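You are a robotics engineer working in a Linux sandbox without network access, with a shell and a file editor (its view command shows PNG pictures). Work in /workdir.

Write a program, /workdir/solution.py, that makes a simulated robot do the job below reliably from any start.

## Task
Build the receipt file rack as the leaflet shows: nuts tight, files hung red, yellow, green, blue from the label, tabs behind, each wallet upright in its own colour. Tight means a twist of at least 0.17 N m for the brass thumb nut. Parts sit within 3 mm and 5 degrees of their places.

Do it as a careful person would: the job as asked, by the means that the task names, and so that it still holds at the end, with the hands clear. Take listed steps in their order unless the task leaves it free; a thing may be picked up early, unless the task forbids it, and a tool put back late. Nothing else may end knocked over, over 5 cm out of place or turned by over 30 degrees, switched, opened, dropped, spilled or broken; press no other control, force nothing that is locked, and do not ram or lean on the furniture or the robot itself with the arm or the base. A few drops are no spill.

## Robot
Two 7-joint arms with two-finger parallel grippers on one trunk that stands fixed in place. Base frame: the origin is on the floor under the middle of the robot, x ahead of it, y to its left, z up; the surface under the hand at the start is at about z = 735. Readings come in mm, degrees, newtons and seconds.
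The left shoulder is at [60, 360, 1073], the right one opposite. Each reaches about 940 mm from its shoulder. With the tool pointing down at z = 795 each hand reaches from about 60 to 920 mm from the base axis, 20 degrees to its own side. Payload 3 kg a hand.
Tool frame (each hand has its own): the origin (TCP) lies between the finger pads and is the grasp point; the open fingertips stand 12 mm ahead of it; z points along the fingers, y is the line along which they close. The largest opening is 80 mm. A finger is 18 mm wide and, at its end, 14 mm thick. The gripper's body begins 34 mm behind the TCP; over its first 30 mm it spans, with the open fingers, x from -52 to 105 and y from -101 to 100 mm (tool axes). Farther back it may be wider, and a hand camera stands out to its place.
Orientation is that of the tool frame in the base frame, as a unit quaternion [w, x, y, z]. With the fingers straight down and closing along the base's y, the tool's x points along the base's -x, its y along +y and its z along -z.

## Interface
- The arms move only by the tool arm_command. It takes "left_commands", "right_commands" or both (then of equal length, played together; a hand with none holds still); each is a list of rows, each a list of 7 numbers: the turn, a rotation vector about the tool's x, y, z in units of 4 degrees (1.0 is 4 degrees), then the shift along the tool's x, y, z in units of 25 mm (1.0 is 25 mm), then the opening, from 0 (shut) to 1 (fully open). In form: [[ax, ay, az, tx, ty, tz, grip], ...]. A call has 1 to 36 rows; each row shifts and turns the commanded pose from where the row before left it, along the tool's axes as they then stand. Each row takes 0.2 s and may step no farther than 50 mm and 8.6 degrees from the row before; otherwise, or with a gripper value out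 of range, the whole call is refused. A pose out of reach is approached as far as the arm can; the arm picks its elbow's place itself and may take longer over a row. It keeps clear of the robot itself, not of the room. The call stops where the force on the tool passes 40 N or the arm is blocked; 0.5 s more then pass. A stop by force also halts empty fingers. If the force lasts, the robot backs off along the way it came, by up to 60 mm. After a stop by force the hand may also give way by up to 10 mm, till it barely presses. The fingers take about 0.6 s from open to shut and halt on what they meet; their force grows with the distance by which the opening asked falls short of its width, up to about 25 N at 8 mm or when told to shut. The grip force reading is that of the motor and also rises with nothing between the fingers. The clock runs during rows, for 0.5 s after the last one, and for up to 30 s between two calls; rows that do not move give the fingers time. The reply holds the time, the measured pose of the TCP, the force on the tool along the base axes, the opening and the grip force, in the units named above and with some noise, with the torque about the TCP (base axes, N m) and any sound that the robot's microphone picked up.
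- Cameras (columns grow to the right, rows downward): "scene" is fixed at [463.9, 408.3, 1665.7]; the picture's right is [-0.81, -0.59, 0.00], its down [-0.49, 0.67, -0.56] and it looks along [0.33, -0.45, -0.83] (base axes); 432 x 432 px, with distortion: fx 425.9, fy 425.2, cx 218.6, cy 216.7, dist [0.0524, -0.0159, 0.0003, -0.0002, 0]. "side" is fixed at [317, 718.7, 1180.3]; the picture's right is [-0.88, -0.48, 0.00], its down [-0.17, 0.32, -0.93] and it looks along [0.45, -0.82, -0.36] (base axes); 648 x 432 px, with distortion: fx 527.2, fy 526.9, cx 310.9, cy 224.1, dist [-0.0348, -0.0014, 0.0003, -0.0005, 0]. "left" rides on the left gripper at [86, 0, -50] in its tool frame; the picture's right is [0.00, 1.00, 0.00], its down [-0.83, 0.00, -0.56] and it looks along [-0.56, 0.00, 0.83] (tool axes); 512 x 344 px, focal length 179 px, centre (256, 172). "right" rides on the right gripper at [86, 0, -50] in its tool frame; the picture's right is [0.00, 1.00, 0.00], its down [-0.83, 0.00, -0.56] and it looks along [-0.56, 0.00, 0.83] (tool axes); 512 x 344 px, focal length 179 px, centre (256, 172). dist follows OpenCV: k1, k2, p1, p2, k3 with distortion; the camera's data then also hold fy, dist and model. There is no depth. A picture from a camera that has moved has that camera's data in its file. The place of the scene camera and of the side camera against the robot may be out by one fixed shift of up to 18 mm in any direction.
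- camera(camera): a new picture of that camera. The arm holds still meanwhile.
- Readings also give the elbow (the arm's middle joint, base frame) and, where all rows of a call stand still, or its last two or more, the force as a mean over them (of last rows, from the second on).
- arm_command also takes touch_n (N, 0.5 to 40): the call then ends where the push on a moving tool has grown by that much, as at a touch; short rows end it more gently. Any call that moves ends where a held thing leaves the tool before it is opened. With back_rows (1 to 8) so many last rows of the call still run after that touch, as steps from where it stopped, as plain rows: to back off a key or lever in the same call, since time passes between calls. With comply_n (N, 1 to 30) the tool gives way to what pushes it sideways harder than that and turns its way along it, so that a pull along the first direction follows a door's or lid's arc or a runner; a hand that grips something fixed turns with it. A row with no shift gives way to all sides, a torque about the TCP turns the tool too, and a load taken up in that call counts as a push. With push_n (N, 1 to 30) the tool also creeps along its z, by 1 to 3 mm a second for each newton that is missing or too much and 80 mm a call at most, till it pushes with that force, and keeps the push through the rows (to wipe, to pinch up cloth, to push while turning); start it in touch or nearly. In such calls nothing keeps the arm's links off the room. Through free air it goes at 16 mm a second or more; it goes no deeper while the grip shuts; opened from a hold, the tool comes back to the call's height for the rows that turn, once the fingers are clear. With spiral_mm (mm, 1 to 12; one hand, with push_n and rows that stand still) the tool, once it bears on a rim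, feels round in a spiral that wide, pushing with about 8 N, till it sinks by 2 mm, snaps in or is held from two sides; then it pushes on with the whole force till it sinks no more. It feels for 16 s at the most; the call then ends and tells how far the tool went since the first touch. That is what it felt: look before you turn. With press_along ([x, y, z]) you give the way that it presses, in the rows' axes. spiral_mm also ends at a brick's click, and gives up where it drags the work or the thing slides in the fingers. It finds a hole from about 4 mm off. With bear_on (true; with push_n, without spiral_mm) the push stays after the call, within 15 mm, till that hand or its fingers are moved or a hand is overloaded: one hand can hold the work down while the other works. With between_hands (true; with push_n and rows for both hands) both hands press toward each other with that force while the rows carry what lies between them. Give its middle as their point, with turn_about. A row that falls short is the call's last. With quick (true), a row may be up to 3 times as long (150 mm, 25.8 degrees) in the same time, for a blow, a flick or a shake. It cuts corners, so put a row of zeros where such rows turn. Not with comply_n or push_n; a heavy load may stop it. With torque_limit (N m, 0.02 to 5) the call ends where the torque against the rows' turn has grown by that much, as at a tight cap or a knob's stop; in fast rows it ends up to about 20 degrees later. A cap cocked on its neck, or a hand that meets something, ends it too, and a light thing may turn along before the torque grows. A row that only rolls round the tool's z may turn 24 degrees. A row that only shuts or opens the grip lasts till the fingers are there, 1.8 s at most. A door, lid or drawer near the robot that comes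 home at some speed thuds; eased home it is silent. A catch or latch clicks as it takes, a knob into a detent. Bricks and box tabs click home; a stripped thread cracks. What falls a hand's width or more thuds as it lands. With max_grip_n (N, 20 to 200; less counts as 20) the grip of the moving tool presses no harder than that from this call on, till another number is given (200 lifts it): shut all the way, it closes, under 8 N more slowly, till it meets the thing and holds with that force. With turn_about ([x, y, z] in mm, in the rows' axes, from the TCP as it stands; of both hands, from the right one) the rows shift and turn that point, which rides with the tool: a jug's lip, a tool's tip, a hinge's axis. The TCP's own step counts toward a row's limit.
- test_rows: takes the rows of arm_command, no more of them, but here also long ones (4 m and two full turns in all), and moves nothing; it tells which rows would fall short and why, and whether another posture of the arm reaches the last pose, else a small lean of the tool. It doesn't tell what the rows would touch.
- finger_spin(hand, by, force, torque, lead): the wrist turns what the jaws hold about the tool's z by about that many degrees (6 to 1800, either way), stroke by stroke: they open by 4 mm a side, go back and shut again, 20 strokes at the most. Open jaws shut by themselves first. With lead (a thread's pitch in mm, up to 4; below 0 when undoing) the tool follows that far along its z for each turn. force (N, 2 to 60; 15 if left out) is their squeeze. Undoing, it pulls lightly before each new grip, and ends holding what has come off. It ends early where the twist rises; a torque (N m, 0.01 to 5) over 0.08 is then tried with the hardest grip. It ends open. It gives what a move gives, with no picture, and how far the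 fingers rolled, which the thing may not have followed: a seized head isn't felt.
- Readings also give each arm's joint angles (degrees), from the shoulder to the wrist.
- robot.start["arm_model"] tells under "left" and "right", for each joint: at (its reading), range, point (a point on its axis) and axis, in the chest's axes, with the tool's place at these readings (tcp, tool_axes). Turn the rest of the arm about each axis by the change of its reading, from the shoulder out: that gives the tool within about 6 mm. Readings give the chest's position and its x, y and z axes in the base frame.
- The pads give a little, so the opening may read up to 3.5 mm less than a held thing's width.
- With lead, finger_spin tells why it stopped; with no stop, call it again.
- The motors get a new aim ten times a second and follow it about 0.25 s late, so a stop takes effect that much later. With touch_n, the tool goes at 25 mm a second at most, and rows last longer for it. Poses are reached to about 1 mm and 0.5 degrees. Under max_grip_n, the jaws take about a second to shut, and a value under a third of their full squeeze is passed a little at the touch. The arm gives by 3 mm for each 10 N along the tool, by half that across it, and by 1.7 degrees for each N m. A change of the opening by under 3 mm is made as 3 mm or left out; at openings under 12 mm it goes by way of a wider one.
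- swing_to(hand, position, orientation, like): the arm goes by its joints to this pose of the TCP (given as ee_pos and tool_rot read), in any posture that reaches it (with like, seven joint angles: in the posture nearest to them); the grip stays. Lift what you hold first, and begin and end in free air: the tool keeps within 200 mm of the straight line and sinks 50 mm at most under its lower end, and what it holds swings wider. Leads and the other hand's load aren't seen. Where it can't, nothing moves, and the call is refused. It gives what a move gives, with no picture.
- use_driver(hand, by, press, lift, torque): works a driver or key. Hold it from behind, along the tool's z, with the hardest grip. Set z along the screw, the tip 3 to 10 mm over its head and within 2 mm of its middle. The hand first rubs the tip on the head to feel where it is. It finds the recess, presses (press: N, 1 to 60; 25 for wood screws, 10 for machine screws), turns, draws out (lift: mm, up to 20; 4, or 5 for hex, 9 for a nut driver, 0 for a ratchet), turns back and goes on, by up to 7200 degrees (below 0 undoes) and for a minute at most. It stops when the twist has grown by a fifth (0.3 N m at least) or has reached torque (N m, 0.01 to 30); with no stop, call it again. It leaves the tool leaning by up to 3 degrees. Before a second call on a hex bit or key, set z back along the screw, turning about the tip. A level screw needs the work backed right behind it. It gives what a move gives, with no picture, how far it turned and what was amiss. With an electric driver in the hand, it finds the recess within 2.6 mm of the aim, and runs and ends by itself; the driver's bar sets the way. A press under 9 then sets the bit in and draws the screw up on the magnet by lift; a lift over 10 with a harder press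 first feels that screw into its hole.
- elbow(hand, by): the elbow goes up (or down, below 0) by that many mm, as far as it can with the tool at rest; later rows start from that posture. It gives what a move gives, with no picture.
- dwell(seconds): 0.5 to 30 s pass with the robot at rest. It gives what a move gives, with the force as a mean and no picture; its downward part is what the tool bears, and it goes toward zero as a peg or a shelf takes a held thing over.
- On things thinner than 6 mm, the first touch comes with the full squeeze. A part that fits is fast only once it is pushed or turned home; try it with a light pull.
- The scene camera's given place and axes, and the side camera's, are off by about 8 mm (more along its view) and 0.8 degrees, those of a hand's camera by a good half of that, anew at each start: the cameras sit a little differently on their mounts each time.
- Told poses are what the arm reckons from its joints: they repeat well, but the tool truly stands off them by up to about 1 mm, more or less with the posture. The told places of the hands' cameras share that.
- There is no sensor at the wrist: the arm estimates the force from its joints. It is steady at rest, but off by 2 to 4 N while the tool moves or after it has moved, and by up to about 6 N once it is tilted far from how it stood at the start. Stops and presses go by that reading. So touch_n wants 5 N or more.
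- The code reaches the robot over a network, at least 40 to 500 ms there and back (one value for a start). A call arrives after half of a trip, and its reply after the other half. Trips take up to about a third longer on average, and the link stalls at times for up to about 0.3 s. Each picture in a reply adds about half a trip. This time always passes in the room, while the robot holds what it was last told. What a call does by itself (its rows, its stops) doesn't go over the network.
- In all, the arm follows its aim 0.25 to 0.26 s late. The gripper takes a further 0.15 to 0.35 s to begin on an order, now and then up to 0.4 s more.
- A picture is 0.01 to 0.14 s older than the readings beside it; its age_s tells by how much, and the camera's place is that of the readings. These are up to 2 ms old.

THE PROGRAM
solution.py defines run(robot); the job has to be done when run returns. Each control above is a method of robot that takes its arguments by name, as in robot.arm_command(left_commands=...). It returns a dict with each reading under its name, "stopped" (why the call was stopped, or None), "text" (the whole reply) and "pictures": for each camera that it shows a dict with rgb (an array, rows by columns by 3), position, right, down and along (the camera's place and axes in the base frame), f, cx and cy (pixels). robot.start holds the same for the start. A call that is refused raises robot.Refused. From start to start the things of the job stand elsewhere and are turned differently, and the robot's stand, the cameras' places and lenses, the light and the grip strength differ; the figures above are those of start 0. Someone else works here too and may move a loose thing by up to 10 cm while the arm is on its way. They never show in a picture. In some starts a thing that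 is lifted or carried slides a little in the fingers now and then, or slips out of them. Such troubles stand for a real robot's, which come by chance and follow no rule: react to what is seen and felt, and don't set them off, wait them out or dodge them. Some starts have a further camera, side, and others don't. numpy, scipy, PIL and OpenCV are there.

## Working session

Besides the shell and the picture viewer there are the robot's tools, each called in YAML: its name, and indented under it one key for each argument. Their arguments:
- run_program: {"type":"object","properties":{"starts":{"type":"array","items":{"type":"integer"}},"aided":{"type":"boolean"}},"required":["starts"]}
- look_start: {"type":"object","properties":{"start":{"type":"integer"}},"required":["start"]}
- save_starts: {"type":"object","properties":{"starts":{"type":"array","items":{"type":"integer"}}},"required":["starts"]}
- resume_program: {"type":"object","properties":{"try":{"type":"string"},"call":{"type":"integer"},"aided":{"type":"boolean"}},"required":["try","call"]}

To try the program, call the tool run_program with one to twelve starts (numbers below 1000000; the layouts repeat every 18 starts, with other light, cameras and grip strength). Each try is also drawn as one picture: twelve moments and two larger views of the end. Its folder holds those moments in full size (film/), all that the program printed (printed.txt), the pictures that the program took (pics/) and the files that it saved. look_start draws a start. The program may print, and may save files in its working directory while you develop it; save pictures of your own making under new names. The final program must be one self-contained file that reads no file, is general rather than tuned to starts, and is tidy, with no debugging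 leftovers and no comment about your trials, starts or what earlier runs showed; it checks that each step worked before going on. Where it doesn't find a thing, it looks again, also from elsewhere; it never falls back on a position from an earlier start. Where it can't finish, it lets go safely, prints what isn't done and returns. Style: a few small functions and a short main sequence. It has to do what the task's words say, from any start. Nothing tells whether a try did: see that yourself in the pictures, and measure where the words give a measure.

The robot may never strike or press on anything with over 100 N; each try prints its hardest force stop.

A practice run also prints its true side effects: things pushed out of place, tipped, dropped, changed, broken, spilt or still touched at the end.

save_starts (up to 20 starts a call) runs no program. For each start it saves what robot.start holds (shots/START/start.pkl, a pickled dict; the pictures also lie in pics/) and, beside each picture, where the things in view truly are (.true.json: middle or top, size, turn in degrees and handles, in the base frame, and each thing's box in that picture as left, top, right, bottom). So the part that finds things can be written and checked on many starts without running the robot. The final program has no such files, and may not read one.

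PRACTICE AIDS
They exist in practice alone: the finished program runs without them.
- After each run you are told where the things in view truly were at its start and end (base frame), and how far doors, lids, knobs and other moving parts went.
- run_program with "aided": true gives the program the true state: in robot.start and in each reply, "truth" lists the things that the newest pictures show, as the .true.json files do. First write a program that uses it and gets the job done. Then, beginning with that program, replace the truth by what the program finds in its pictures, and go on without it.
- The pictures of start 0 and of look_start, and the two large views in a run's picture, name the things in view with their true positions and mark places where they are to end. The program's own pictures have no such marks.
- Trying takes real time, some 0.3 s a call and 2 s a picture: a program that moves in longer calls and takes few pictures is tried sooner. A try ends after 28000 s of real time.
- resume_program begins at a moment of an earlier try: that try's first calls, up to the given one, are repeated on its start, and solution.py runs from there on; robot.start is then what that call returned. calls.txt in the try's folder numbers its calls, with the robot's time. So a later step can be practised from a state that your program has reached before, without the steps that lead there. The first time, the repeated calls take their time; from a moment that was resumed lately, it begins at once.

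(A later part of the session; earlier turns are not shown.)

```bash
cd /workdir; cat runs/079_start146/log.txt | cut -c1-220 | tail -90; ls runs/079_start146
```

```text
[838]   l 8 touch_n=5 at [740.8  -72.5  906.95] err [-0.83  0.32  6.  ] [-0.  -0.1  0.2] f [0.3 1.  0.4] t [-0.26  0.15  0.04] w 1.8 row 8 (left hand): TOUCH; the commanded pose now lies on the
[838] hang [-45.79   0.27 149.   -89.84   0.04   0.09]
[843] file blue file 843 [-45.67   0.01 148.99 -90.04   0.01   0.11] 0.95 0.7 1.19
[845]   l 27 touch_n=8 at [792.1  -88.6  913.85] err [-0.39 -0.2  -0.15] [0.3 0.2 0.1] f [ 1.6  0.3 -0.2] t [-0.14 -0.1  -0.04] w 80.0 
[849] file blue file 849 [ 49.    -0.52 149.   -90.11  -0.     0.01] 0.92 0.58 0.88
[851]   l 4 touch_n=8 at [794.   -86.8  913.65] err [-0.53  1.01 -0.31] [0.  0.3 0.1] f [ 1.7  0.8 -1.7] t [-0.16 -0.05 -0.08] w 80.0 
[855] file blue file 855 [ 50.83  -0.53 149.   -90.1    0.    -0.01] 0.95 0.67 1.21
[856] == checkpoint 15 call 856 t 1530.0
[859] base 859 [772.2  -88.05 765.98  -0.24] 1.0
[863] locate green file 863 [795.13 120.5  869.     0.13] 0.85 0.76
[866]   l 9 touch_n=5 at [778.5  135.4  861.05] err [-1.57  0.89  0.08] [0.1 0.1 0.2] f [ 0.5  0.7 -0.1] t [-0.05  0.06  0.07] w 13.5 
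[872] sight green file 872 [ 1.18 -0.05 -0.49  0.11  0.32 -0.15] 0.86
[874]   l 15 touch_n=5 at [741.2  -71.7  987.15] err [-0.16  0.   -0.48] [ 0.4 -0.   0. ] f [ 0.4  0.  -2.9] t [ 0.    0.08 -0.03] w 1.8 
[875]   l 15 touch_n=5 at [741.1  -71.3  917.05] err [-0.28  0.4  -0.57] [ 0.4 -0.   0. ] f [ 0.5  0.2 -1.6] t [0.01 0.07 0.07] w 1.8 
[878]   l 9 touch_n=5 at [741.4  -71.5  907.55] err [0.05 0.25 5.97] [-0.2  0.3  0.1] f [ 1.8 -0.2 -0.8] t [-0.11  0.19  0.04] w 1.8 row 9 (left hand): TOUCH; the commanded pose now lies on the
[878] hang [-44.91   0.23 149.08 -89.9    0.22  -0.29]
[883] file green file 883 [-44.87   0.23 149.   -90.06  -0.     0.11] 0.95 0.57 1.13
[885]   l 18 touch_n=8 at [758.3  -88.2  913.95] err [0.11 0.05 0.02] [-0.   0.4 -0.1] f [ 1.5 -0.3 -0.8] t [-0.26 -0.02  0.12] w 80.0 
[889] file green file 889 [ 15.5   -0.39 149.   -90.     0.01   0.09] 0.95 0.57 0.91
[892]   l 4 touch_n=8 at [759.1  -87.1  914.05] err [-0.58  0.46  0.08] [ 0.  -0.2  0.2] f [ 2.3 -0.3 -1.5] t [-0.21  0.01  0.01] w 80.0 
[896] file green file 896 [ 16.42   0.19 149.   -90.06  -0.     0.05] 0.95 0.58 1.17
[897] == checkpoint 16 call 897 t 1588.3
[900] base 900 [772.48 -88.46 765.98  -0.39] 1.0
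[904] locate yellow file 904 [795.33 317.88 869.    -0.23] 0.79 0.7
[908]   l 9 touch_n=5 at [779.9  332.6  861.05] err [-0.47  0.65  0.01] [ 0.2 -0.1  0. ] f [ 0.4 -1.1 -1.5] t [0.   0.01 0.05] w 12.7 
[914] sight yellow file 914 [ 0.66  0.03 -0.07 -0.06 -0.1  -0.17] 0.81
[916]   l 15 touch_n=5 at [740.8  -72.4  987.65] err [-0.77  0.23  0.56] [-0.3 -0.2  0.1] f [ 0.1  2.  -1. ] t [-0.19 -0.02  0.18] w 1.8 
[917]   l 15 touch_n=5 at [740.7  -72.2  917.35] err [-0.89  0.41  0.25] [-0.2 -0.1 -0. ] f [ 0.9  1.3 -0.8] t [-0.09  0.11  0.06] w 1.8 
[920]   l 9 touch_n=5 at [741.4  -73.   906.95] err [-0.15 -0.38  5.88] [ 0.  -0.  -0.1] f [ 1.2  2.2 -0.6] t [-0.14  0.11 -0.02] w 1.8 row 9 (left hand): TOUCH; the commanded pose now lies on the
[920] hang [-45.18  -0.4  148.86 -90.07  -0.04   0.03]
[925] file yellow file 925 [-45.11  -0.79 149.01 -89.86   0.     0.05] 0.95 0.71 0.96
[927]   l 10 touch_n=8 at [724.3  -87.2  913.65] err [-0.14  0.18 -0.33] [ 0.3  0.1 -0. ] f [ 2.5  1.  -1.3] t [-0.31  0.09  0.02] w 79.6 
[931] file yellow file 931 [-19.4   -0.85 149.02 -89.68   0.     0.04] 0.95 0.7 1.02
[933]   l 4 touch_n=8 at [727.   -87.8  913.75] err [ 0.12 -0.5  -0.27] [ 0.2  0.2 -0.1] f [ 1.5  0.3 -2.3] t [-0.13  0.   -0.03] w 79.6 
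[937] file yellow file 937 [-16.46  -0.63 149.01 -90.24  -0.     0.09] 0.95 0.74 1.29
[938] == checkpoint 17 call 938 t 1645.5
[941] base 941 [772.5  -88.38 765.98  -0.41] 1.0
[945] locate red file 945 [795.12 185.25 869.    -0.39] 0.85 0.68
[948]   l 9 touch_n=5 at [780.1  171.6  861.75] err [0.07 0.24 0.75] [ 0.2  0.3 -0.1] f [ 0.2  0.6 -0.4] t [0.01 0.06 0.08] w 13.2 
[954] sight red file 954 [ -0.66  -0.06 -17.49   0.    -0.65  -0.1 ] 0.81
[956]   l 15 touch_n=5 at [ 707.5   -74.4  1003.85] err [ 0.41 -0.93 -0.43] [ 0.4  0.2 -0. ] f [-0.1  1.4 -2.5] t [-0.19  0.08 -0.11] w 1.2 
[957]   l 14 touch_n=5 at [707.4  -73.8  933.95] err [ 0.28 -0.33 -0.33] [ 0.4  0.2 -0. ] f [ 1.7  0.7 -0.4] t [-0.1   0.17  0.01] w 1.2 
[960]   l 8 touch_n=5 at [707.1  -73.5  924.65] err [-0.02 -0.05  6.35] [-0.3  0.   0.1] f [0.4 0.7 1.2] t [-0.15  0.03  0.05] w 1.2 row 8 (left hand): TOUCH; the commanded pose now lies on the
[960] hang [-51.53  -0.05 149.41 -89.91   0.22  -0.07]
[965] file red file 965 [-51.45   0.24 149.   -90.08   0.     0.16] 0.95 0.53 1.17
[966] == checkpoint 18 call 966 t 1686.5
[968] swing left [-0.5   0.2   0.15] 0.28 [0.8, -20.1, 0.5, 144.9, 0.4, 55.2, 0.9]
[972] locate green wallet 972 [ 816.31 -332.69  880.      0.09] 0.73 0.48
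[975]   r 8 touch_n=5 at [ 751.98 -332.55  867.9 ] err [ 0.64  0.21 -0.13] [ 0.1  0.2 -0.1] f [ 1.7  1.8 -0.9] t [-0.24  0.18 -0.18] w 27.5 
[982] sight green wallet 982 [ 0.55  2.83 -3.5   1.7  -3.98  0.24] 0.74
[985]   r 7 touch_n=5 at [ 789.88 -152.05 1030.2 ] err [ 0.42 -0.08 -1.76] [ 0.   0.2 -0. ] f [ 0.6 -0.6 -2.2] t [0.06 0.19 0.15] w 10.8 
[986]   r 8 touch_n=5 at [ 790.08 -151.95  995.7 ] err [ 0.53  0.   -1.27] [ 0.   0.2 -0. ] f [-0.4  0.4 -1.9] t [-0.08  0.16  0.25] w 10.8 
[987]   r 8 touch_n=5 at [ 790.18 -152.25  960.3 ] err [ 0.64 -0.24 -1.63] [0.1 0.3 0. ] f [ 0.5 -0.2 -1.5] t [-0.12  0.24  0.16] w 10.8 
[988]   r 7 touch_n=5 at [ 789.48 -152.05  930.1 ] err [-0.04 -0.11 -1.39] [0.1 0.3 0.1] f [-0.5  0.6 -0.3] t [-0.12  0.25  0.22] w 10.8 
[990] wallet [-0.27  0.27 13.48 -0.01 -0.07 -0.25]
[996] filed 996 0.99
[997] == checkpoint 19 call 997 t 1734.0
[1001] locate red wallet 1001 [ 810.09 -384.41  880.     -0.27] 0.76 0.72
[1004]   r 8 touch_n=5 at [ 745.58 -383.75  867.1 ] err [ 0.49  0.32 -0.95] [ 0.1 -0.1  0.3] f [ 1.   0.2 -2.4] t [ 0.03  0.06 -0.08] w 27.8 
[1010] sight red wallet 1010 [-0.33 -0.24  0.15  0.26 -0.28  0.03] 0.85
[1012]   r 8 touch_n=5 at [ 719.98 -151.15 1031.9 ] err [-0.11  0.09 -0.62] [-0.3 -0.1  0.2] f [ 2.   0.7 -2.5] t [0.   0.39 0.24] w 10.8 
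[1013]   r 8 touch_n=5 at [ 720.38 -151.45  997.2 ] err [ 0.28 -0.22 -0.31] [-0.3 -0.1  0.2] f [-0.2  1.3 -2.5] t [-0.13  0.26  0.16] w 10.8 
[1014]   r 7 touch_n=5 at [ 720.28 -151.65  961.9 ] err [ 0.17 -0.43 -0.59] [-0.3 -0.1  0.2] f [ 0.7  0.1 -2.2] t [-0.03  0.25  0.1 ] w 10.8 
[1015]   r 7 touch_n=5 at [ 720.18 -151.75  931.1 ] err [ 0.06 -0.51 -0.4 ] [-0.3 -0.1  0.2] f [-0.1  0.2 -2.9] t [0.03 0.13 0.17] w 10.8 
[1017] wallet [-0.29 -0.6  14.13 -0.28  0.13 -0.01]
[1022] filed 1022 1.0
[1023] == checkpoint 20 call 1023 t 1773.0
[1025] swing right [ 0.28 -0.55 -0.4 ] 0.23 [0.8, -19.8, 0.5, 144.7, 0.5, 55.1, 1.0]
[1029] locate blue wallet 1029 [ 810.26 -436.44  880.     -0.24] 0.74 0.75
[1032]   r 8 touch_n=5 at [ 745.18 -436.35  869.  ] err [-0.05 -0.22  0.97] [-0.1  0.2 -0.2] f [ 1.2 -0.4 -1.1] t [ 0.1   0.07 -0.06] w 27.8 
[1039] sight blue wallet 1039 [ 0.1  -0.48 -0.86  0.09 -0.02  0.15] 0.9
[1042]   r 7 touch_n=5 at [ 822.68 -153.15 1034.4 ] err [ 0.42 -0.32  0.55] [-0.1 -0.2  0.4] f [-0.3 -0.3 -0.9] t [0.01 0.21 0.06] w 10.8 
[1043]   r 8 touch_n=5 at [ 822.68 -152.95 1000.  ] err [ 0.44 -0.12  1.19] [-0.1 -0.2  0.4] f [ 1.1 -0.2 -3.1] t [0.03 0.25 0.24] w 10.8 
[1044]   r 8 touch_n=5 at [ 822.88 -152.85  964.5 ] err [ 0.65 -0.09  0.67] [-0.1 -0.1  0.3] f [-0.3  0.  -2.1] t [-0.06  0.21  0.18] w 10.8 
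[1045]   r 3 touch_n=5 at [ 823.18 -152.75  954.5 ] err [0.93 0.05 1.07] [-0.1 -0.4  0.4] f [ 0.1 -0.4 -2.4] t [0.06 0.23 0.12] w 10.8 
[1047] wallet [-0.3   0.24 34.93 -0.11  0.21 -0.17]
[1053] filed 1053 1.0
[1054] == checkpoint 21 call 1054 t 1821.4
[1058] locate yellow wallet 1058 [ 810.3  -488.56  880.     -0.24] 0.77 0.77
[1062]   r 8 touch_n=5 at [ 745.38 -488.35  867.8 ] err [ 0.06 -0.1  -0.16] [ 0.2  0.1 -0.1] f [-1.2  0.3 -0.8] t [-0.09 -0.06 -0.12] w 27.8 
[1069] sight yellow wallet 1069 [ 0.15 -0.25 -0.42  0.11 -0.2  -0.04] 0.92
[1072]   r 7 touch_n=5 at [ 754.88 -151.85 1032.7 ] err [ 0.14  0.56 -0.43] [-0.  -0.1 -0.1] f [ 1.4 -0.9 -1.2] t [0.   0.26 0.25] w 10.8 
[1073]   r 7 touch_n=5 at [ 754.38 -151.65  997.7 ] err [-0.32  0.73 -0.48] [-0.  -0.1 -0.1] f [ 0.   0.6 -1.9] t [-0.07  0.12  0.05] w 10.8 
[1074]   r 8 touch_n=5 at [ 754.38 -151.65  962.9 ] err [-0.38  0.78 -0.26] [-0.  -0.1 -0.1] f [-0.7 -0.2 -2.1] t [0.01 0.11 0.  ] w 10.8 
[1075]   r 7 touch_n=5 at [ 754.18 -152.25  930.4 ] err [-0.54  0.14 -1.11] [-0.  -0.1 -0.2] f [ 0.  -0.2 -1.7] t [0.05 0.13 0.19] w 10.8 
[1077] wallet [ 0.09  0.66 13.56  0.28  0.21  0.55]
[1082] filed 1082 0.99
[1083] == checkpoint 22 call 1083 t 1862.0
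[1087] swing right [ 0.08  0.45 -0.4 ] 0.32 [0.6, -19.9, 0.9, 144.8, 0.4, 55.0, 1.4]
[1088] == checkpoint end call 1088 t 1871.5
calls.txt
ck_0.pkl
ck_1.pkl
ck_10.pkl
ck_11.pkl
ck_12.pkl
ck_13.pkl
ck_14.pkl
ck_15.pkl
ck_16.pkl
ck_17.pkl
ck_18.pkl
ck_19.pkl
ck_2.pkl
ck_20.pkl
ck_21.pkl
ck_22.pkl
ck_3.pkl
ck_4.pkl
ck_5.pkl
ck_6.pkl
ck_7.pkl
ck_8.pkl
ck_9.pkl
ck_end.pkl
elbow.txt
film
film.png
log.txt
pics
printed.txt
scene481.png
scene520.png
scene802.png
solution.py
truth481.pkl
truth520.pkl
truth802.pkl
v1001.pkl
v1010.pkl
v1022.pkl
v1029.pkl
v103.pkl
v1039.pkl
v1053.pkl
v1058.pkl
v1069.pkl
v1082.pkl
v11.pkl
v114.pkl
v123.pkl
v14.pkl
v140.pkl
v148.pkl
v161.pkl
v169.pkl
v17.pkl
v182.pkl
v189.pkl
v20.pkl
v200.pkl
v208.pkl
v219.pkl
v227.pkl
v23.pkl
v239.pkl
v247.pkl
v262.pkl
v273.pkl
v281.pkl
v29.pkl
v291.pkl
v295.pkl
v298.pkl
v307.pkl
v32.pkl
v329.pkl
v332.pkl
v338.pkl
v35.pkl
v350.pkl
v362.pkl
v374.pkl
v39.pkl
v401.pkl
v405.pkl
v408.pkl
v416.pkl
v42.pkl
v421.pkl
v424.pkl
v430.pkl
v442.pkl
v45.pkl
v468.pkl
v472.pkl
v475.pkl
v488.pkl
v49.pkl
v491.pkl
v494.pkl
v497.pkl
v5.pkl
v500.pkl
v503.pkl
v506.pkl
v510.pkl
v513.pkl
v527.pkl
v530.pkl
v533.pkl
v536.pkl
v539.pkl
v542.pkl
v546.pkl
v550.pkl
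v553.pkl
v567.pkl
v57.pkl
v570.pkl
v578.pkl
v584.pkl
v587.pkl
v593.pkl
v605.pkl
v617.pkl
v639.pkl
v64.pkl
v660.pkl
v67.pkl
v685.pkl
v689.pkl
v692.pkl
v70.pkl
v705.pkl
v708.pkl
v716.pkl
v721.pkl
v724.pkl
v73.pkl
v731.pkl
v734.pkl
v741.pkl
v744.pkl
v750.pkl
v76.pkl
v763.pkl
v791.pkl
v795.pkl
v8.pkl
v809.pkl
v812.pkl
v815.pkl
v818.pkl
v82.pkl
v822.pkl
v832.pkl
v843.pkl
v849.pkl
v85.pkl
v855.pkl
v859.pkl
v863.pkl
v872.pkl
v88.pkl
v883.pkl
v889.pkl
v896.pkl
v900.pkl
v904.pkl
v91.pkl
v914.pkl
v925.pkl
v931.pkl
v937.pkl
v941.pkl
v945.pkl
v95.pkl
v954.pkl
v965.pkl
v972.pkl
v982.pkl
v99.pkl
v996.pkl
```

```bash
cd /workdir; cat src/80_wallets.py; grep -n -i "force\|STOP" runs/079_start146/log.txt | cut -c1-250 | head; sed -n '/^\[79[0-9]\]/,/^\[838\]/p' runs/079_start146/log.txt | cut -c1-250 | head -40
```

```text
# ---------------------------------------------------------------- wallets

WALLET_GRIP = hand(-65, 0, -12, 0, 35)
CREEP = 1.3         # a wallet that is held at one end settles that far toward it


def take_wallet(job, arm):
    arm.grip = 28.
    T = find_in_row(job, arm)
    arm.move(raised(T @ WALLET_GRIP, arm.aim[2, 3]))
    grasp(job, arm, T, WALLET_GRIP, 37)
    arm.glide(moved(arm.aim, (0, 0, 20)), step=8)
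    arm.glide(moved(arm.aim, (0, 0, 218)), step=25)


def file_wallet(job, arm, seat, clear):
    """Lowers the held wallet into its file, till the fingertips are just above a height."""
    start = over(job, arm, seat, 172)
    arm.move(moved(start, (-40, -50, 0)), start, step=25, turn=6)
    lower(job, arm, seat, (150, 115, 80, 45))
    end = max(0, job.base[2, 3] + clear + 16.5 - over(job, arm, seat, 0)[2, 3])
    arm.meets(over(job, arm, seat, end), 5, 5)
    arm.move(arm.aim, within=.8)
    note("wallet", six(inv(job.base @ seat) @ arm.tool @ arm.load))  #dev
    arm.open(18)
    arm.move(moved(arm.aim, (0, 0, 45)))


def is_filed(job, arm, seat):
    """Whether the wallet's top edge shows above its file."""
    arm.move(raised(arm.aim, 985), job.base @ hand(seat[0, 3] - 20, 0, FILE_TOP + 75, 0, 33))
    view = arm.look()
    like = view.likeness(job.part.colour)
    shown = max(view.pick(like, apply(job.base @ seat, grid((75, 5), FIX, FIX) + y * Y)).mean() for y in (-3, 0, 3))
    note("filed", view.call, shown)  #dev
    return shown > .55


def set_wallet(job):
    arm, colour = job.use(job.right), job.part.colour
    place = next(T for part, T in job.fitted if part is FILES[colour])
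    seat = pose((place[0, 3] + PLACES[colour]) / 2 - .2, place[1, 3] / 2, WALLET_TOP, 90)
    if job.loose is job.origin or not is_filed(job, arm, seat):
        take_wallet(job, arm)
        file_wallet(job, arm, moved(seat, CREEP * Y), FILE_TOP + 22 * (colour == "blue"))
        if not is_filed(job, arm, seat):
            raise Trouble(f"the {job.part.name} does not stand in its file")
    return seat


180:[561]   l 1  at [609.2  -86.5  758.95] err [-0.37  0.58  1.41] [-0.1 -0.1 -0.1] f [ 2.2 -0.1 -0.6] t [ 0.01  0.07 -0.03] w 36.1 row 1 (left hand): the force on the tool passed its limit at
[791] base 791 [772.46 -88.17 765.98  -0.17] 1.0
[795] locate blue file 795 [795.45 251.36 869.    -0.6 ] 0.87 0.73
[798]   l 9 touch_n=5 at [781.   264.6  860.95] err [ 0.42 -0.88 -0.01] [0.1 0.1 0.2] f [ 0.9  0.8 -0.9] t [-0.03  0.09  0.09] w 13.5 
[801] LOST blue file [795.93 250.61 978.6   -0.34  -0.13   0.03] 0.0 after 2.5 [  0.    0.1 109.9]
[801]   l 9  at [781.   264.7  970.65] err [   0.44   -0.83 -113.29] [0.1 0.1 0.2] f [ 1.1 -0.4 -1.4] t [-0.08  0.08 -0.11] w 0.0 row 5 (left hand): the held thing left the tool; the command
[801] the blue file: the blue file slipped out of the fingers
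[801]   where send:169 <- _logged:1964 <- glide:182 <- take_file:1281 <- set_file:1363 <- attempt:1867
[801] REPORT left [781. 265. 971.  -0.  10.   0.] False
[801] REPORT right [ 480. -350. 1040.    0.   -0.   -0.] False
[802] TRUTH []
[805] swing left [-0.2   0.2   0.15] 0.26 [0.3, -20.0, 1.1, 144.7, 0.3, 55.2, 1.3]
[815] match blue file [809, 812, 815] [751.9  269.42 804.3    0.49   0.5    1.69] 0.8 0.54 0.65
[815] flips [-1931.02 -1198.97  -425.42  -740.13]
[815] hunted blue file [751.37 267.58 866.77   0.49   0.5    1.69] 1.76
[818] base 818 [772.48 -88.3  765.97  -0.19] 0.98
[822] locate blue file 822 [750.98 269.65 869.     0.98] 0.88 0.8
[825]   l 9 touch_n=5 at [735.7  281.7  863.95] err [-0.03 -1.65  2.99] [ 0.1  0.  -0.3] f [ 1.   0.9 -1.6] t [-0.18  0.08 -0.05] w 12.9 row 9 (left hand): TOUCH; the commanded pose now lies on the
[826]   l 1 touch_n=5 at [735.8  281.9  861.45] err [ 0.04 -1.49  0.44] [ 0.1 -0.1 -0.3] f [ 0.9  1.1 -1.4] t [-0.16  0.12  0.  ] w 12.9 
[832] sight blue file 832 [ 0.4  -0.07  0.06  0.04 -0.02 -0.08] 1.01
[835]   l 15 touch_n=5 at [741.5  -72.3  985.95] err [-0.08  0.47 -1.01] [ 0.  -0.1  0.2] f [ 1.6  1.2 -1.9] t [-0.09  0.19 -0.09] w 1.8 
[836]   l 15 touch_n=5 at [741.2  -72.   916.75] err [-0.42  0.85 -0.15] [ 0.  -0.2  0.2] f [-0.3  0.9 -1.1] t [-0.1  -0.14  0.04] w 1.8 
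[838]   l 8 touch_n=5 at [740.8  -72.5  906.95] err [-0.83  0.32  6.  ] [-0.  -0.1  0.2] f [0.3 1.  0.4] t [-0.26  0.15  0.04] w 1.8 row 8 (left hand): TOUCH; the commanded pose now lies on the
```

```bash
cd /workdir; cat src/85_strays.py
```

```text
# ---------------------------------------------------------------- finding a part that has slipped

FLIPS = [pose(), pose(yaw=180), pose(pitch=180), pose(roll=180)]
FLATS = [*FILES.values(), *WALLETS.values()]

# Turns about its middle that leave a part as good as it was.
TURNS = {WEIGHT: FLIPS, RAIL: FLIPS, **dict.fromkeys((POST, NUT), [pose(yaw=yaw) for yaw in range(0, 360, 15)]),
         **dict.fromkeys(FILES.values(), FLIPS[:1]), **dict.fromkeys(WALLETS.values(), FLIPS[:2])}

# What tells a part's top from its bottom: the stud, the collar, the tab and the label.
BOSSES = {POST: prism(circle(0, 3, ANY, 8)[:, :2], 13) + 13 * Z,
          NUT: prism(circle(0, 6.5, ANY, 12)[:, :2], 3.5) - 10.5 * Z,
          **{FILES[colour]: tab for colour, tab in TABS.items()},
          **dict.fromkeys(WALLETS.values(), box(53, 11, 12) - 5 * Z)}
POST_FACE = Part("post", "bright metal", box(1, 12, 152))       # a fallen post's other faces only mirror the ground


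def look_from(job, arm, ideal, things):
    """A view from the free place that is nearest to an ideal one."""
    for shift in sorted(grid((200, 25), (100, 25), (100, 25)) + (-200, 0, 100), key=np.linalg.norm):
        for stand in (hand(*ideal + shift, 0, pitch) for pitch in (0, 15)):
            way = fits(job, arm, stand, 80, things, 12) and route(job, arm, arm.aim, stand, 80, things)
            if way:
                arm.move(*way, stand)
                return arm.look()
    raise Trouble("no place is free to look from")


def survey(job, point, rise, *more):
    """Three views of a point from about that high above it, with known parts of a like colour masked."""
    arm, things = job.use(job.left if point[1] > job.kit[1, 3] else job.right), np.array([*obstacles(job), *more])
    arm.grip = 80.
    views = [look_from(job, arm, point + vec(-back, aside, 0) * (20 + rise / 4) + (20, 0, rise), things)
             for back, aside in ((0, -1), (1.2, 0), (0, 1))]
    alike = (job.part.colour, "yellow") if job.part is NUT else (job.part.colour,)
    for view in views:
        view.blocks = [(part.bulk, T) for part, T in job.others() if part.colour in alike]
        view.blocks += [(LEAFLET, job.kit), (TABLE_FRONT, job.kit), (LABEL, job.base)] * ("metal" in alike)
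    return views


def match(views, part, guess, radius):
    """The pose within a radius of a guess at which a part best explains the views, and whether it does so well."""
    rng, shape, size = np.random.default_rng(0), part.shape - at(part.middle), np.ptp(part.shape, axis=(0, 1))
    likes, sharps = [view.likeness(part.colour) for view in views], [view.sharpness() for view in views]
    centre, lever = guess @ part.middle, np.sqrt(size @ size - size ** 2)[::-1] / 115
    spots = (*at(centre)[:2], MAT + 90) + grid((radius, radius / 50), (radius, radius / 50), (96, 4))
    chance = np.prod([view.pick(like, spots) for view, like in zip(views, likes)], 0).astype(float) ** 2 + 1e-12
    T = np.tile(centre, (40000, 1, 1))
    T[1:, :3, 3] = rng.choice(spots, len(T) - 1, p=chance / chance.sum())
    T[10000:, :3, :3] = Rotation.random(len(T) - 10000, rng).as_matrix()
    for step in np.geomspace(min(12, size.max() / 8), .7, 16):
        full, plain = np.mean([fill(view, like, shape, T, max(2, step), 3) for view, like in zip(views, likes)], 0)
        edged = np.mean([np.subtract(*fill(view, sharp, shape, T, 0, 3)) for view, sharp in zip(views, sharps)], 0)
        corners = spread(T, shape.reshape(-1, 3))
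        beyond = np.maximum((500, -2000, MAT - 12) - corners, corners - (950, 2000, 1100)).clip(0).max((1, 2))
        order = np.argsort(beyond / 20 + .4 * np.abs(T[:, 2, :3]).sum(1) - full - plain - 2 * full * edged
                           + np.linalg.norm(T[:, :2, 3] - at(centre)[:2], axis=1) / 1000)
        kept, plain = T[order[:max(10, int(step * 20))]], plain[order[0]]
        noise = 2 * step * rng.standard_normal((1500, 6)) * rng.random((1500, 6)) ** 2 / np.r_[1, 1, 1, lever]
        T = np.concatenate([kept, rng.choice(kept, len(noise)) @ poses(noise)])
    T, edges = kept[0], [outline(shape, kept[0], view) for view in views]
    x, share = fit(views, lambda x, view: placed(edges[views.index(view)], T @ pose(*x)),
                   np.r_[2, 2, 2, np.minimum(2 / lever, 2)], (3, 2, 1.5))
    note("match", part.name, [view.call for view in views], six(T @ pose(*x)), full[order[0]], plain, share)  #dev
    return T @ pose(*x) @ inv(part.middle), plain > .4 and share > .45


def middle_of(job):
    return at(job.loose @ job.part.middle)


def variants(part, T, turns):
    return [T @ part.middle @ turn @ inv(part.middle) for turn in turns]


def face_up(T):
    """The pose of a fallen post, rolled about its length till its x points up."""
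    return T @ pose(yaw=np.degrees(np.arctan2(T[2, 1], T[2, 0])))


def hunt(job, aside):
    """Finds the part in work, however it lies, about where it was last or aside from there."""
    def shown(T, *shapes):
        return np.mean([support(view, outline(shape, T, view), T[None]) for view in views[:3] for shape in shapes])

    def unlikely(T):
        moves = np.linalg.norm((apply(T, part.shape[1]) - apply(job.loose, part.shape[1]))[:, :2], axis=1).mean()
        if part not in BOSSES:
            return moves
        if part is NUT and abs(T[2, 2]) > .9:
            return np.abs(obstacles(job)[..., 2].max((1, 2)) - apply(T, (0, 0, -7))[2] + 7).min()
        if part in FILES.values():
            moves += 80 * T[2, 1] - 2000 * shown(T, *HOOKS)     # a tab that does not show lies underneath
        return moves + 500 * (T[2, 2] < -.9) - 2000 * shown(T, BOSSES[part])

    part, views = job.part, survey(job, vec(*middle_of(job)[:2], MAT + 30) + aside, 250)
    T, found = match(views, part, moved(job.loose, aside), 200)
    if found and part in (POST, NUT):
        views = survey(job, at(T @ part.middle), 70, apply(T, part.bulk)) + views
        if part is POST and abs(T[2, 2]) < .65:
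            T, found = match(views, POST_FACE, face_up(T) @ pose(6), 50)
            T = face_up(T) @ pose(-6)
        else:
            T, found = match(views, part, T, 25)
    if found:
        note("flips", vec(*map(unlikely, variants(part, T, FLIPS))))  #dev
        T = min(variants(part, T, FLIPS), key=unlikely)
        job.loose = min(variants(part, T, TURNS[part]), key=lambda T: angle(T, job.origin))
        note("hunted", part.name, six(job.loose), tilt_of(job.loose))  #dev
    return found


# ---------------------------------------------------------------- putting a part that has slipped to rights

BENCH = pose(-188, -270, -22)       # a free place on the mat

# Where a part may be pinched. A file is taken by one wall, since it cannot bear a grip across both.
FILE_WALLS = [*(block((-118, 118), (y - 1, y + 1), (-125, 0)) for y in (-14, 14)),
              *(block((x - 1, x + 1), (-15, 15), (-125, -20)) for x in (-91, 91))]
HANDLES = {WEIGHT: [(x, 0, -6) for x in (0, -25, 25)], RAIL: [(x, 0, 0) for x in range(-60, 61, 30)],
           POST: [(0, 0, z) for z in range(-12, -150, -32)], NUT: [(0, 0, 0), (0, 0, -5)],
           **{part: [on_tab(colour), *((x, y, -8) for x in (0, -30, 30, -60, 60) for y in (-14, 14))]
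              for colour, part in FILES.items()},
           **dict.fromkeys(WALLETS.values(), [(-37, 0, -8), (0, 0, 0), (37, 0, -8)]
                           + [(x, 0, z) for x in (-74, 74) for z in (-8, -40, -70, -128)])}


def resting(part, place, *turn):
    """The pose of a part that is turned in some way and rests with its middle above a place."""
    T = pose(0, 0, 0, *turn) @ inv(part.middle)
    return place @ moved(T, (0, 0, -apply(T, part.bulk)[..., 2].min()))


def homes(job):
    """Groups of poses for the part in work: first those from which it can be taken on, then the stages before."""
    part, front = job.part, job.kit @ pose(-185, 0, -14)
    if part is WEIGHT:
        return [[resting(part, job.kit @ BENCH @ pose(23))]]
    if part is RAIL:
        return [[resting(part, front @ pose(-5), 90)]]
    if part is POST:
        return [[resting(part, place, yaw, 90) for yaw in (90, -90)]
                for place in (job.kit @ BENCH, job.base @ pose(-55))]
    if part is NUT:
        return [[resting(part, job.kit @ HANDOVER @ pose(z=-14), 0, pitch) for pitch in {tilt, -tilt}]
                for tilt in (0, 25, 38, 112, 180)]
    side, pitches = (1, [(0,)]) if part in FILES.values() else (-1, [(0,), (90, -90)])
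    return [[resting(part, place, yaw, pitch) for yaw in (-70, 70) for pitch in group]
            for group in pitches for place in (job.kit @ pose(-185, 270 * side, -22), front)]


def ready(job):
    """Whether the usual steps can go on from where the part in work is."""
    part, T, things, (x, y, z) = job.part, job.loose, obstacles(job), at(inv(job.kit) @ job.loose)
    if tilt_of(T) > (12 if part is NUT else 4):
        return False
    if part is WEIGHT:
        return abs(z - 8) < 3 and x < -80 and y < -150 or distance(T, job.base @ pose(*POCKET + (0, 0, 14))) < 3
    if part is POST:
        return any(fits(job, arm, T @ POST_GRIP, 40, things) for arm in (job.left, job.right))
    if part is RAIL:
        return abs(z + 8) < 3 and abs(y) < 25 and abs(abs(yaw_of(T)) - 90) < 10
    if part is NUT:
        return x < -140 and y > -30 and len(free_turns(job, job.left, T)) > 1 or z > NUT_TOP - 4
    if abs(y) < 20 and z > FILE_TOP - 4:
        return True
    return free_grips(job, T) if part in FILES.values() else fits(job, job.right, T @ WALLET_GRIP, 28, things, -3)


def put_down(arm, way, end):
    arm.move(way[0], raised(way[1], end[2, 3] + 45), moved(end, (0, 0, 45)), step=25, turn=6)
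    arm.meets(moved(end, (0, 0, -8)), 5, 2)
    arm.open(arm.width + 14)
    arm.glide(arm.aim @ pose(z=-35))


def put_back(job, arm):
    """Gets rid of the held part: at a home if there is a way, and else on what lies below."""
    stands = [resting(POST, place, yaw) for place in (job.kit @ BENCH, job.base @ pose(-40)) for yaw in (0, -90, 90)]
    for home in stands if job.part is POST else sum(homes(job), []):
        end = holding_at(arm, home)
        way = route(job, arm, arm.aim, end, round(arm.width), obstacles(job), arm.load)
        if way and arm.follows(*way, end):
            return put_down(arm, way, end)
    try:
        arm.feel(moved(arm.aim, (0, 0, MAT - arm.aim[2, 3])))
    finally:
        arm.open(arm.width + 14)


def grips(job, group):
    """The ways to put the part at one of some homes, easiest first: the home, the part's pose and the hand's in it."""
    part, choices = job.part, []
    most, step, backs = ((120, 76), 15, (0, 4)) if part in FLATS else ((46, 46), 5, (0, 4, 8, 12))
    leans = [pose(0, 0, 0, yaw, pitch) for yaw in (0, 180) for pitch in range(-180, 180, step)]
    for home, lean in ((home, lean) for home in group for lean in leans if tilt_of(home @ lean) < most[1]):
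        for T in (T for T in variants(part, job.loose, TURNS[part]) if tilt_of(T @ lean) < most[0]):
            cost = sum(tilt_of(end) + (yaw_of(end) / 20) ** 2 for end in (T @ lean, home @ lean)) + 90 * abs(T[2, 1])
            choices += [(cost + np.linalg.norm(handle - at(part.middle)) / 6 + 2 * back, home, T,
                         moved(lean, handle) @ DOWN @ pose(z=-back)) for handle in HANDLES[part] for back in backs]
    return [choice[1:] for choice in sorted(choices, key=lambda choice: choice[0])]


def pinch(job, arm, way, T, grip):
    """Comes along the fingers to a part that lies anyhow, and takes hold."""
    arm.grip = job.part.thickness + 12
    arm.move(*way, T @ grip @ pose(z=-35), within=1.5)
    if arm.meets(T @ grip) and distance(arm.aim, T @ grip) > 3:
        raise Trouble(f"the fingers came down on the {job.part.name}")
    arm.shut(job.part.thickness, inv(T) @ arm.aim)


def solid(part, T, margin=0):
    return apply(T, swollen(part.shape if part in FLATS else part.bulk, margin))


def room_for(job, arm, T, grip, things):
    """Whether the open hand has room to come along the fingers to a grip."""
    own = apply(T, [*FILE_WALLS, BOSSES[job.part]]) if job.part in FILES.values() else [solid(job.part, T)]
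    things = np.array([*things, *own])
    return all(fits(job, arm, T @ grip @ pose(z=z), job.part.thickness + 12, things) for z in (0, -18, -35))


def transfer(job):
    """Takes the part as it lies and puts it down at the first home to which one grip leads; tells whether any did."""
    part, things, opening = job.part, obstacles(job), job.part.thickness + 12
    for group in homes(job):
        if any(distance(T, home) < 30 and angle(T, home) < 28 and (part is not NUT or tilt_of(home) > 45)
               for T in variants(part, job.loose, TURNS[part]) for home in group):
            break
        for home, T, grip in grips(job, group):
            for arm in (job.right, job.left):
                start, end = T @ grip, home @ grip
                if not (fits(job, arm, end, opening, things) and room_for(job, arm, T, grip, things)):
                    continue
                carry = route(job, arm, start, end, opening, things, inv(grip))
                everything = np.array([*things, solid(part, T)])
                way = carry and route(job, arm, arm.aim, start @ pose(z=-35), opening, everything)
                if way and arm.follows(*way, start, *carry, end):
                    note("transfer", arm.name, six(start @ DOWN), six(end @ DOWN), at(grip), carry[0][2, 3])  #dev
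                    pinch(job, arm, way, T, grip)
                    put_down(arm, carry, holding_at(arm, home))
                    return True
    return False


def slideways(job, things):
    """The shifts by which the part can be slid, best first.

    A file or wallet that lies flat has to stand out over the table's edge; anything else needs room for a grip.
    """
    def cost(shift):
        if part in FLATS and tilt_of(job.loose) > 60:
            return np.hypot(3 * (x + shift[0] - front), abs(y + shift[1]) - 250)
        room = sum(any(room_for(job, arm, moved(T, shift), grip, things) for arm in (job.left, job.right))
                   for _, T, grip in choices[::len(choices) // 120 + 1])
        return np.abs(shift) @ (.4, .8, 0) + (-100 * min(room + 3, 9) if room else x + shift[0])

    part, shifts, (x, y, _) = job.part, [], apply(inv(job.kit), middle_of(job))
    body, front = solid(part, job.loose, -2), -222 if part in FLATS else -190
    underside = body[..., 2].max() - np.ptp(part.shape, axis=(0, 1)).min() + 5
    fences = np.array([thing for thing in things if thing[..., 2].max() > underside and not collide(body, thing)])
    for way in (pose(yaw=yaw)[:3, 0] for yaw in range(0, 360, 15)):
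        for shift in np.outer(range(15, 330, 12), way):
            if collide(body + shift, fences) or x + shift[0] < front or abs(y + shift[1]) > max(400, abs(y) + 1):
                break
            shifts.append(shift)
    choices = [choice for group in homes(job)[:2 if part in FLATS else None] for choice in grips(job, group)]
    return sorted(shifts, key=cost)


def touches(job):
    """Poses in which the shut fingertips touch the part's upper face, the handiest first. A standing file has none."""
    if job.part in FILES.values() and abs(job.loose[2, 1]) < .7:
        return []
    T, half = job.loose @ job.part.middle, np.ptp(job.part.shape, axis=(0, 1)) / 2
    up = np.eye(3)[np.argmax(np.abs(T[2, :3]))]
    spots = np.unique(grid(*3 * [(1, .5)]) * np.abs(half - 16) * (1 - up), axis=0) + up * half * np.sign(T[2, :3])
    tools = [hand(*point, *turn) @ pose(z=-12.5) for point in apply(T, spots)
             for turn in grid((90, 45), (20, 20), (20, 20))]
    return sorted(tools, key=lambda tool: tilt_of(tool @ DOWN) + abs(yaw_of(tool)) / 10
                  + np.linalg.norm(at(tool) - at(T) - .3 * half.max() * X) / 2)


def slide(job):
    """Slides the part under the shut fingertips to where it is easier to take, and tells whether there was a way."""
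    things = obstacles(job)
    everything = np.array([*things, solid(job.part, job.loose)])
    starts = [(arm, tool) for tool in touches(job) for arm in (job.right, job.left)
              if fits(job, arm, moved(tool, (0, 0, 8)), 0, things, 4)]
    for shift in slideways(job, things) if starts else ():
        for arm, tool in starts[::len(starts) // 60 + 1]:
            low, high = ([moved(tool, along + rise * Z) for along in (shift, 0)] for rise in (8, 28))
            way = (low[0][0, 3] > job.kit[0, 3] - 205 and passable(job, arm, *low, 0, things, 4)
                   and passable(job, arm, *high, 0, everything, 3) and route(job, arm, arm.aim, high[0], 0, everything))
            if way and arm.follows(*way, *high, tool, low[0]):
                note("slide", arm.name, six(tool @ DOWN), shift)  #dev
                arm.grip = 0.
                arm.move(*way, *high, step=25, within=1.5)
                arm.feel(moved(tool, (0, 0, -12)), 5, 2)
                arm.press(arm.aim, 7)
                job.loose = moved(job.loose, shift)
                arm.press(moved(arm.aim, shift), 7)
                arm.glide(high[0])
                return True
    return False


def swivel(job):
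    """Turns a lying file's mouth toward the robot under the open fingertips, and tells whether there was a way."""
    arm, things, top = job.left, obstacles(job), middle_of(job) + 27 * Z
    turn = np.degrees(np.arctan2(job.loose[1, 2], -job.loose[0, 2]))
    if job.part not in FILES.values() or tilt_of(job.loose) < 60 or abs(turn) < 65:
        return False
    swept = np.array([solid(job.part, about(top, share * turn * Z) @ job.loose) for share in np.linspace(0, 1, 12)])
    start, end = (hand(*top, side * np.copysign(45, turn)) for side in (-1, 1))
    way = (not collide(swept + 20 * Z, things) and passable(job, arm, start, end, 80, things)
           and route(job, arm, arm.aim, moved(start, 15 * Z), 80, things))
    if not way:
        return False
    note("swivel", top, turn)  #dev
    arm.grip = 80.
    arm.move(*way)
    for _ in range(int(abs(turn) / 40)):
        arm.move(moved(start, 15 * Z))
        arm.feel(moved(start, -12 * Z), 5, 2)
        arm.press(arm.aim, 7)
        arm.press(moved(end, at(arm.aim) - top), 7)
        arm.glide(moved(end, 15 * Z))
    return True


def rake(job):
    """Sweeps a nut out from among the standing files with the nearest one, and tells whether it was there."""
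    arm, (x, y, z) = job.left, at(inv(job.kit) @ job.loose)
    if job.part is not NUT or x < -150 or not 195 < y < 440 or z > 10:
        return False
    files = [(part, T) for part, T in job.stock if part in FILES.values()]
    part, T = min(files, key=lambda kept: distance(kept[1], job.loose))
    tool, (ahead, aside, _) = moved(T @ file_grips(part)[0], 2 * Z), at(job.loose) - at(T)
    back, out, aside = max(0, ahead + 110), ahead - x - 55, aside - np.clip(aside, -6, 6)
    note("rake", part.name, back, out, aside)  #dev
    arm.grip = 13.
    arm.move(raised(tool, arm.aim[2, 3]), moved(tool, 40 * Z), within=1.5)
    if arm.meets(tool, 5, 5):
        raise Trouble(f"the fingers came down on the {part.name}")
    arm.open(0)
    sweep = [(0, 0), (back, 0), (back, aside), (out, aside), (0, 0)]
    arm.glide(*(moved(tool, (*shift, 2)) for shift in sweep), tool, step=8)
    arm.open(13)
    arm.glide(moved(tool, 45 * Z))
    job.loose = moved(job.loose, X * (-158 - x))
    return True


def on_bench(job):
    """Whether the post lies across the mat, with room for the hand at its top."""
    x, y, z = apply(inv(job.kit @ BENCH), middle_of(job))
    return -24 < x < 9 and abs(y) < 70 and z < 10 and abs(job.loose[1, 2]) > .99


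def erect_post(job, arm):
    """Takes the lying post near its top with the hand leaning one way, and stands it up by leaning the other way."""
    T, grip = face_up(job.loose) @ pose(yaw=180), hand(0, 0, -22, 0, 60) @ pose(z=-11.5)
    pinch(job, arm, [raised(T @ grip, 1000)], T, grip)
    end = holding_at(arm, resting(POST, job.kit @ BENCH @ pose(0, 30), -90))
    put_down(arm, (raised(arm.aim, MAT + 175), raised(end, MAT + 175)), end)


def free_hands(job):
    """Lets go of what is held and takes both hands away."""
    for arm in (job.left, job.right):
        arm.aim = arm.tool
        if arm.holding:
            put_back(job, arm)
        arm.open(min(80, arm.width + 8))
        park(arm)


def recover(job, aside):
    """Finds the part in work and makes it ready for the usual steps."""
    for _ in range(8):
        found = hunt(job, aside)
        if ready(job) and (found or not aside.any()):
            x, y, z = at(job.loose)
            job.loose = pose(x, y, job.origin[2, 3] if abs(z - job.origin[2, 3]) < 5 else z, yaw_of(job.loose))
            return
        if not found:
            raise Trouble(f"the {job.part.name} is nowhere in sight")
        for arm in (job.left, job.right):
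            park(arm)
        if job.part is POST and on_bench(job):
            erect_post(job, job.right)
        elif not (transfer(job) or swivel(job) or slide(job) or rake(job)):
            raise Trouble(f"the {job.part.name} lies where the hands cannot get at it")
        aside = 0 * aside
    raise Trouble(f"the {job.part.name} cannot be put to rights")
```

```bash
cd /workdir; grep -n "checkpoint\|hunted\|nut:" runs/079_start153/log.txt | cut -c1-200 | head -60; cat runs/079_start153/printed.txt | tail -20 | cut -c1-250; ls runs/079_start153 | grep -v "^v\|^ck"
```

```text
4:[24] == checkpoint 0 call 24 t 24.5
7:[48] == checkpoint 1 call 48 t 51.5
13:[61] == checkpoint 2 call 61 t 71.5
23:[90] == checkpoint 3 call 90 t 95.7
33:[122] == checkpoint 4 call 122 t 140.4
47:[159] == checkpoint 5 call 159 t 186.6
55:[181] == checkpoint 6 call 181 t 214.2
62:[201] == checkpoint 7 call 201 t 239.7
69:[220] == checkpoint 8 call 220 t 259.7
77:[242] == checkpoint 9 call 242 t 286.5
90:[276] == checkpoint 10 call 276 t 336.8
95:[291] the far left nut: the grip closed to 0.0 mm on a part of 22 mm
96:[291]   where shut:238 <- grasp:659 <- take_nut:1101 <- fetch_nut:1112 <- set_nut:1233 <- attempt:1867
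104:[314] hunted nut [618.52 399.02 758.03  -2.67  -0.53  -0.1 ] 0.54
125:[396] == checkpoint 11 call 396 t 608.5
143:[463] == checkpoint 12 call 463 t 754.0
168:[558] == checkpoint 13 call 558 t 1000.8
173:[570] the near right nut: the nut lies where the fingers have no room
174:[570]   where take_nut:1100 <- fetch_nut:1112 <- set_nut:1233 <- attempt:1867
182:[593] hunted nut [675.58 204.73 757.46   6.38   2.22  -0.45] 2.27
184:[595] the near right nut: the nut lies where the hands cannot get at it
192:[616] hunted nut [675.4  204.88 757.95  -6.59   0.62  -0.23] 0.66
194:[618] the near right nut: the nut lies where the hands cannot get at it
202:[639] hunted nut [675.03 204.79 758.23   3.68   0.38  -0.99] 1.07
204:[641] the near right nut: the nut lies where the hands cannot get at it
212:[662] hunted nut [675.21 204.77 758.01   3.05   0.66  -0.13] 0.68
214:[664] the near right nut: the nut lies where the hands cannot get at it
222:[685] hunted nut [674.77 204.56 758.54  -3.6    0.11  -0.43] 0.44
224:[687] the near right nut: the nut lies where the hands cannot get at it
232:[708] hunted nut [675.2  204.98 758.     6.28   0.51  -0.27] 0.57
234:[710] the near right nut: the nut lies where the hands cannot get at it
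240:[722] the near right nut: the nut is nowhere in sight
249:[745] hunted nut [675.05 204.82 758.2    4.34   0.69  -0.08] 0.7
251:[747] the near right nut: the nut lies where the hands cannot get at it
257:[751] == checkpoint end call 751 t 1304.2
the far left nut: the grip closed to 0.0 mm on a part of 22 mm
the near right nut: the nut lies where the fingers have no room
the near right nut: the nut lies where the hands cannot get at it
the near right nut: the nut lies where the hands cannot get at it
the near right nut: the nut lies where the hands cannot get at it
the near right nut: the nut lies where the hands cannot get at it
the near right nut: the nut lies where the hands cannot get at it
the near right nut: the nut lies where the hands cannot get at it
the near right nut: the nut is nowhere in sight
the near right nut: the nut lies where the hands cannot get at it
NOT DONE the near right nut
calls.txt
elbow.txt
film
film.png
log.txt
pics
printed.txt
scene292.png
scene571.png
scene596.png
scene619.png
scene642.png
scene665.png
scene688.png
scene711.png
scene723.png
scene748.png
solution.py
truth292.pkl
truth571.pkl
truth596.pkl
truth619.pkl
truth642.pkl
truth665.pkl
truth688.pkl
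truth711.pkl
truth723.pkl
truth748.pkl
```

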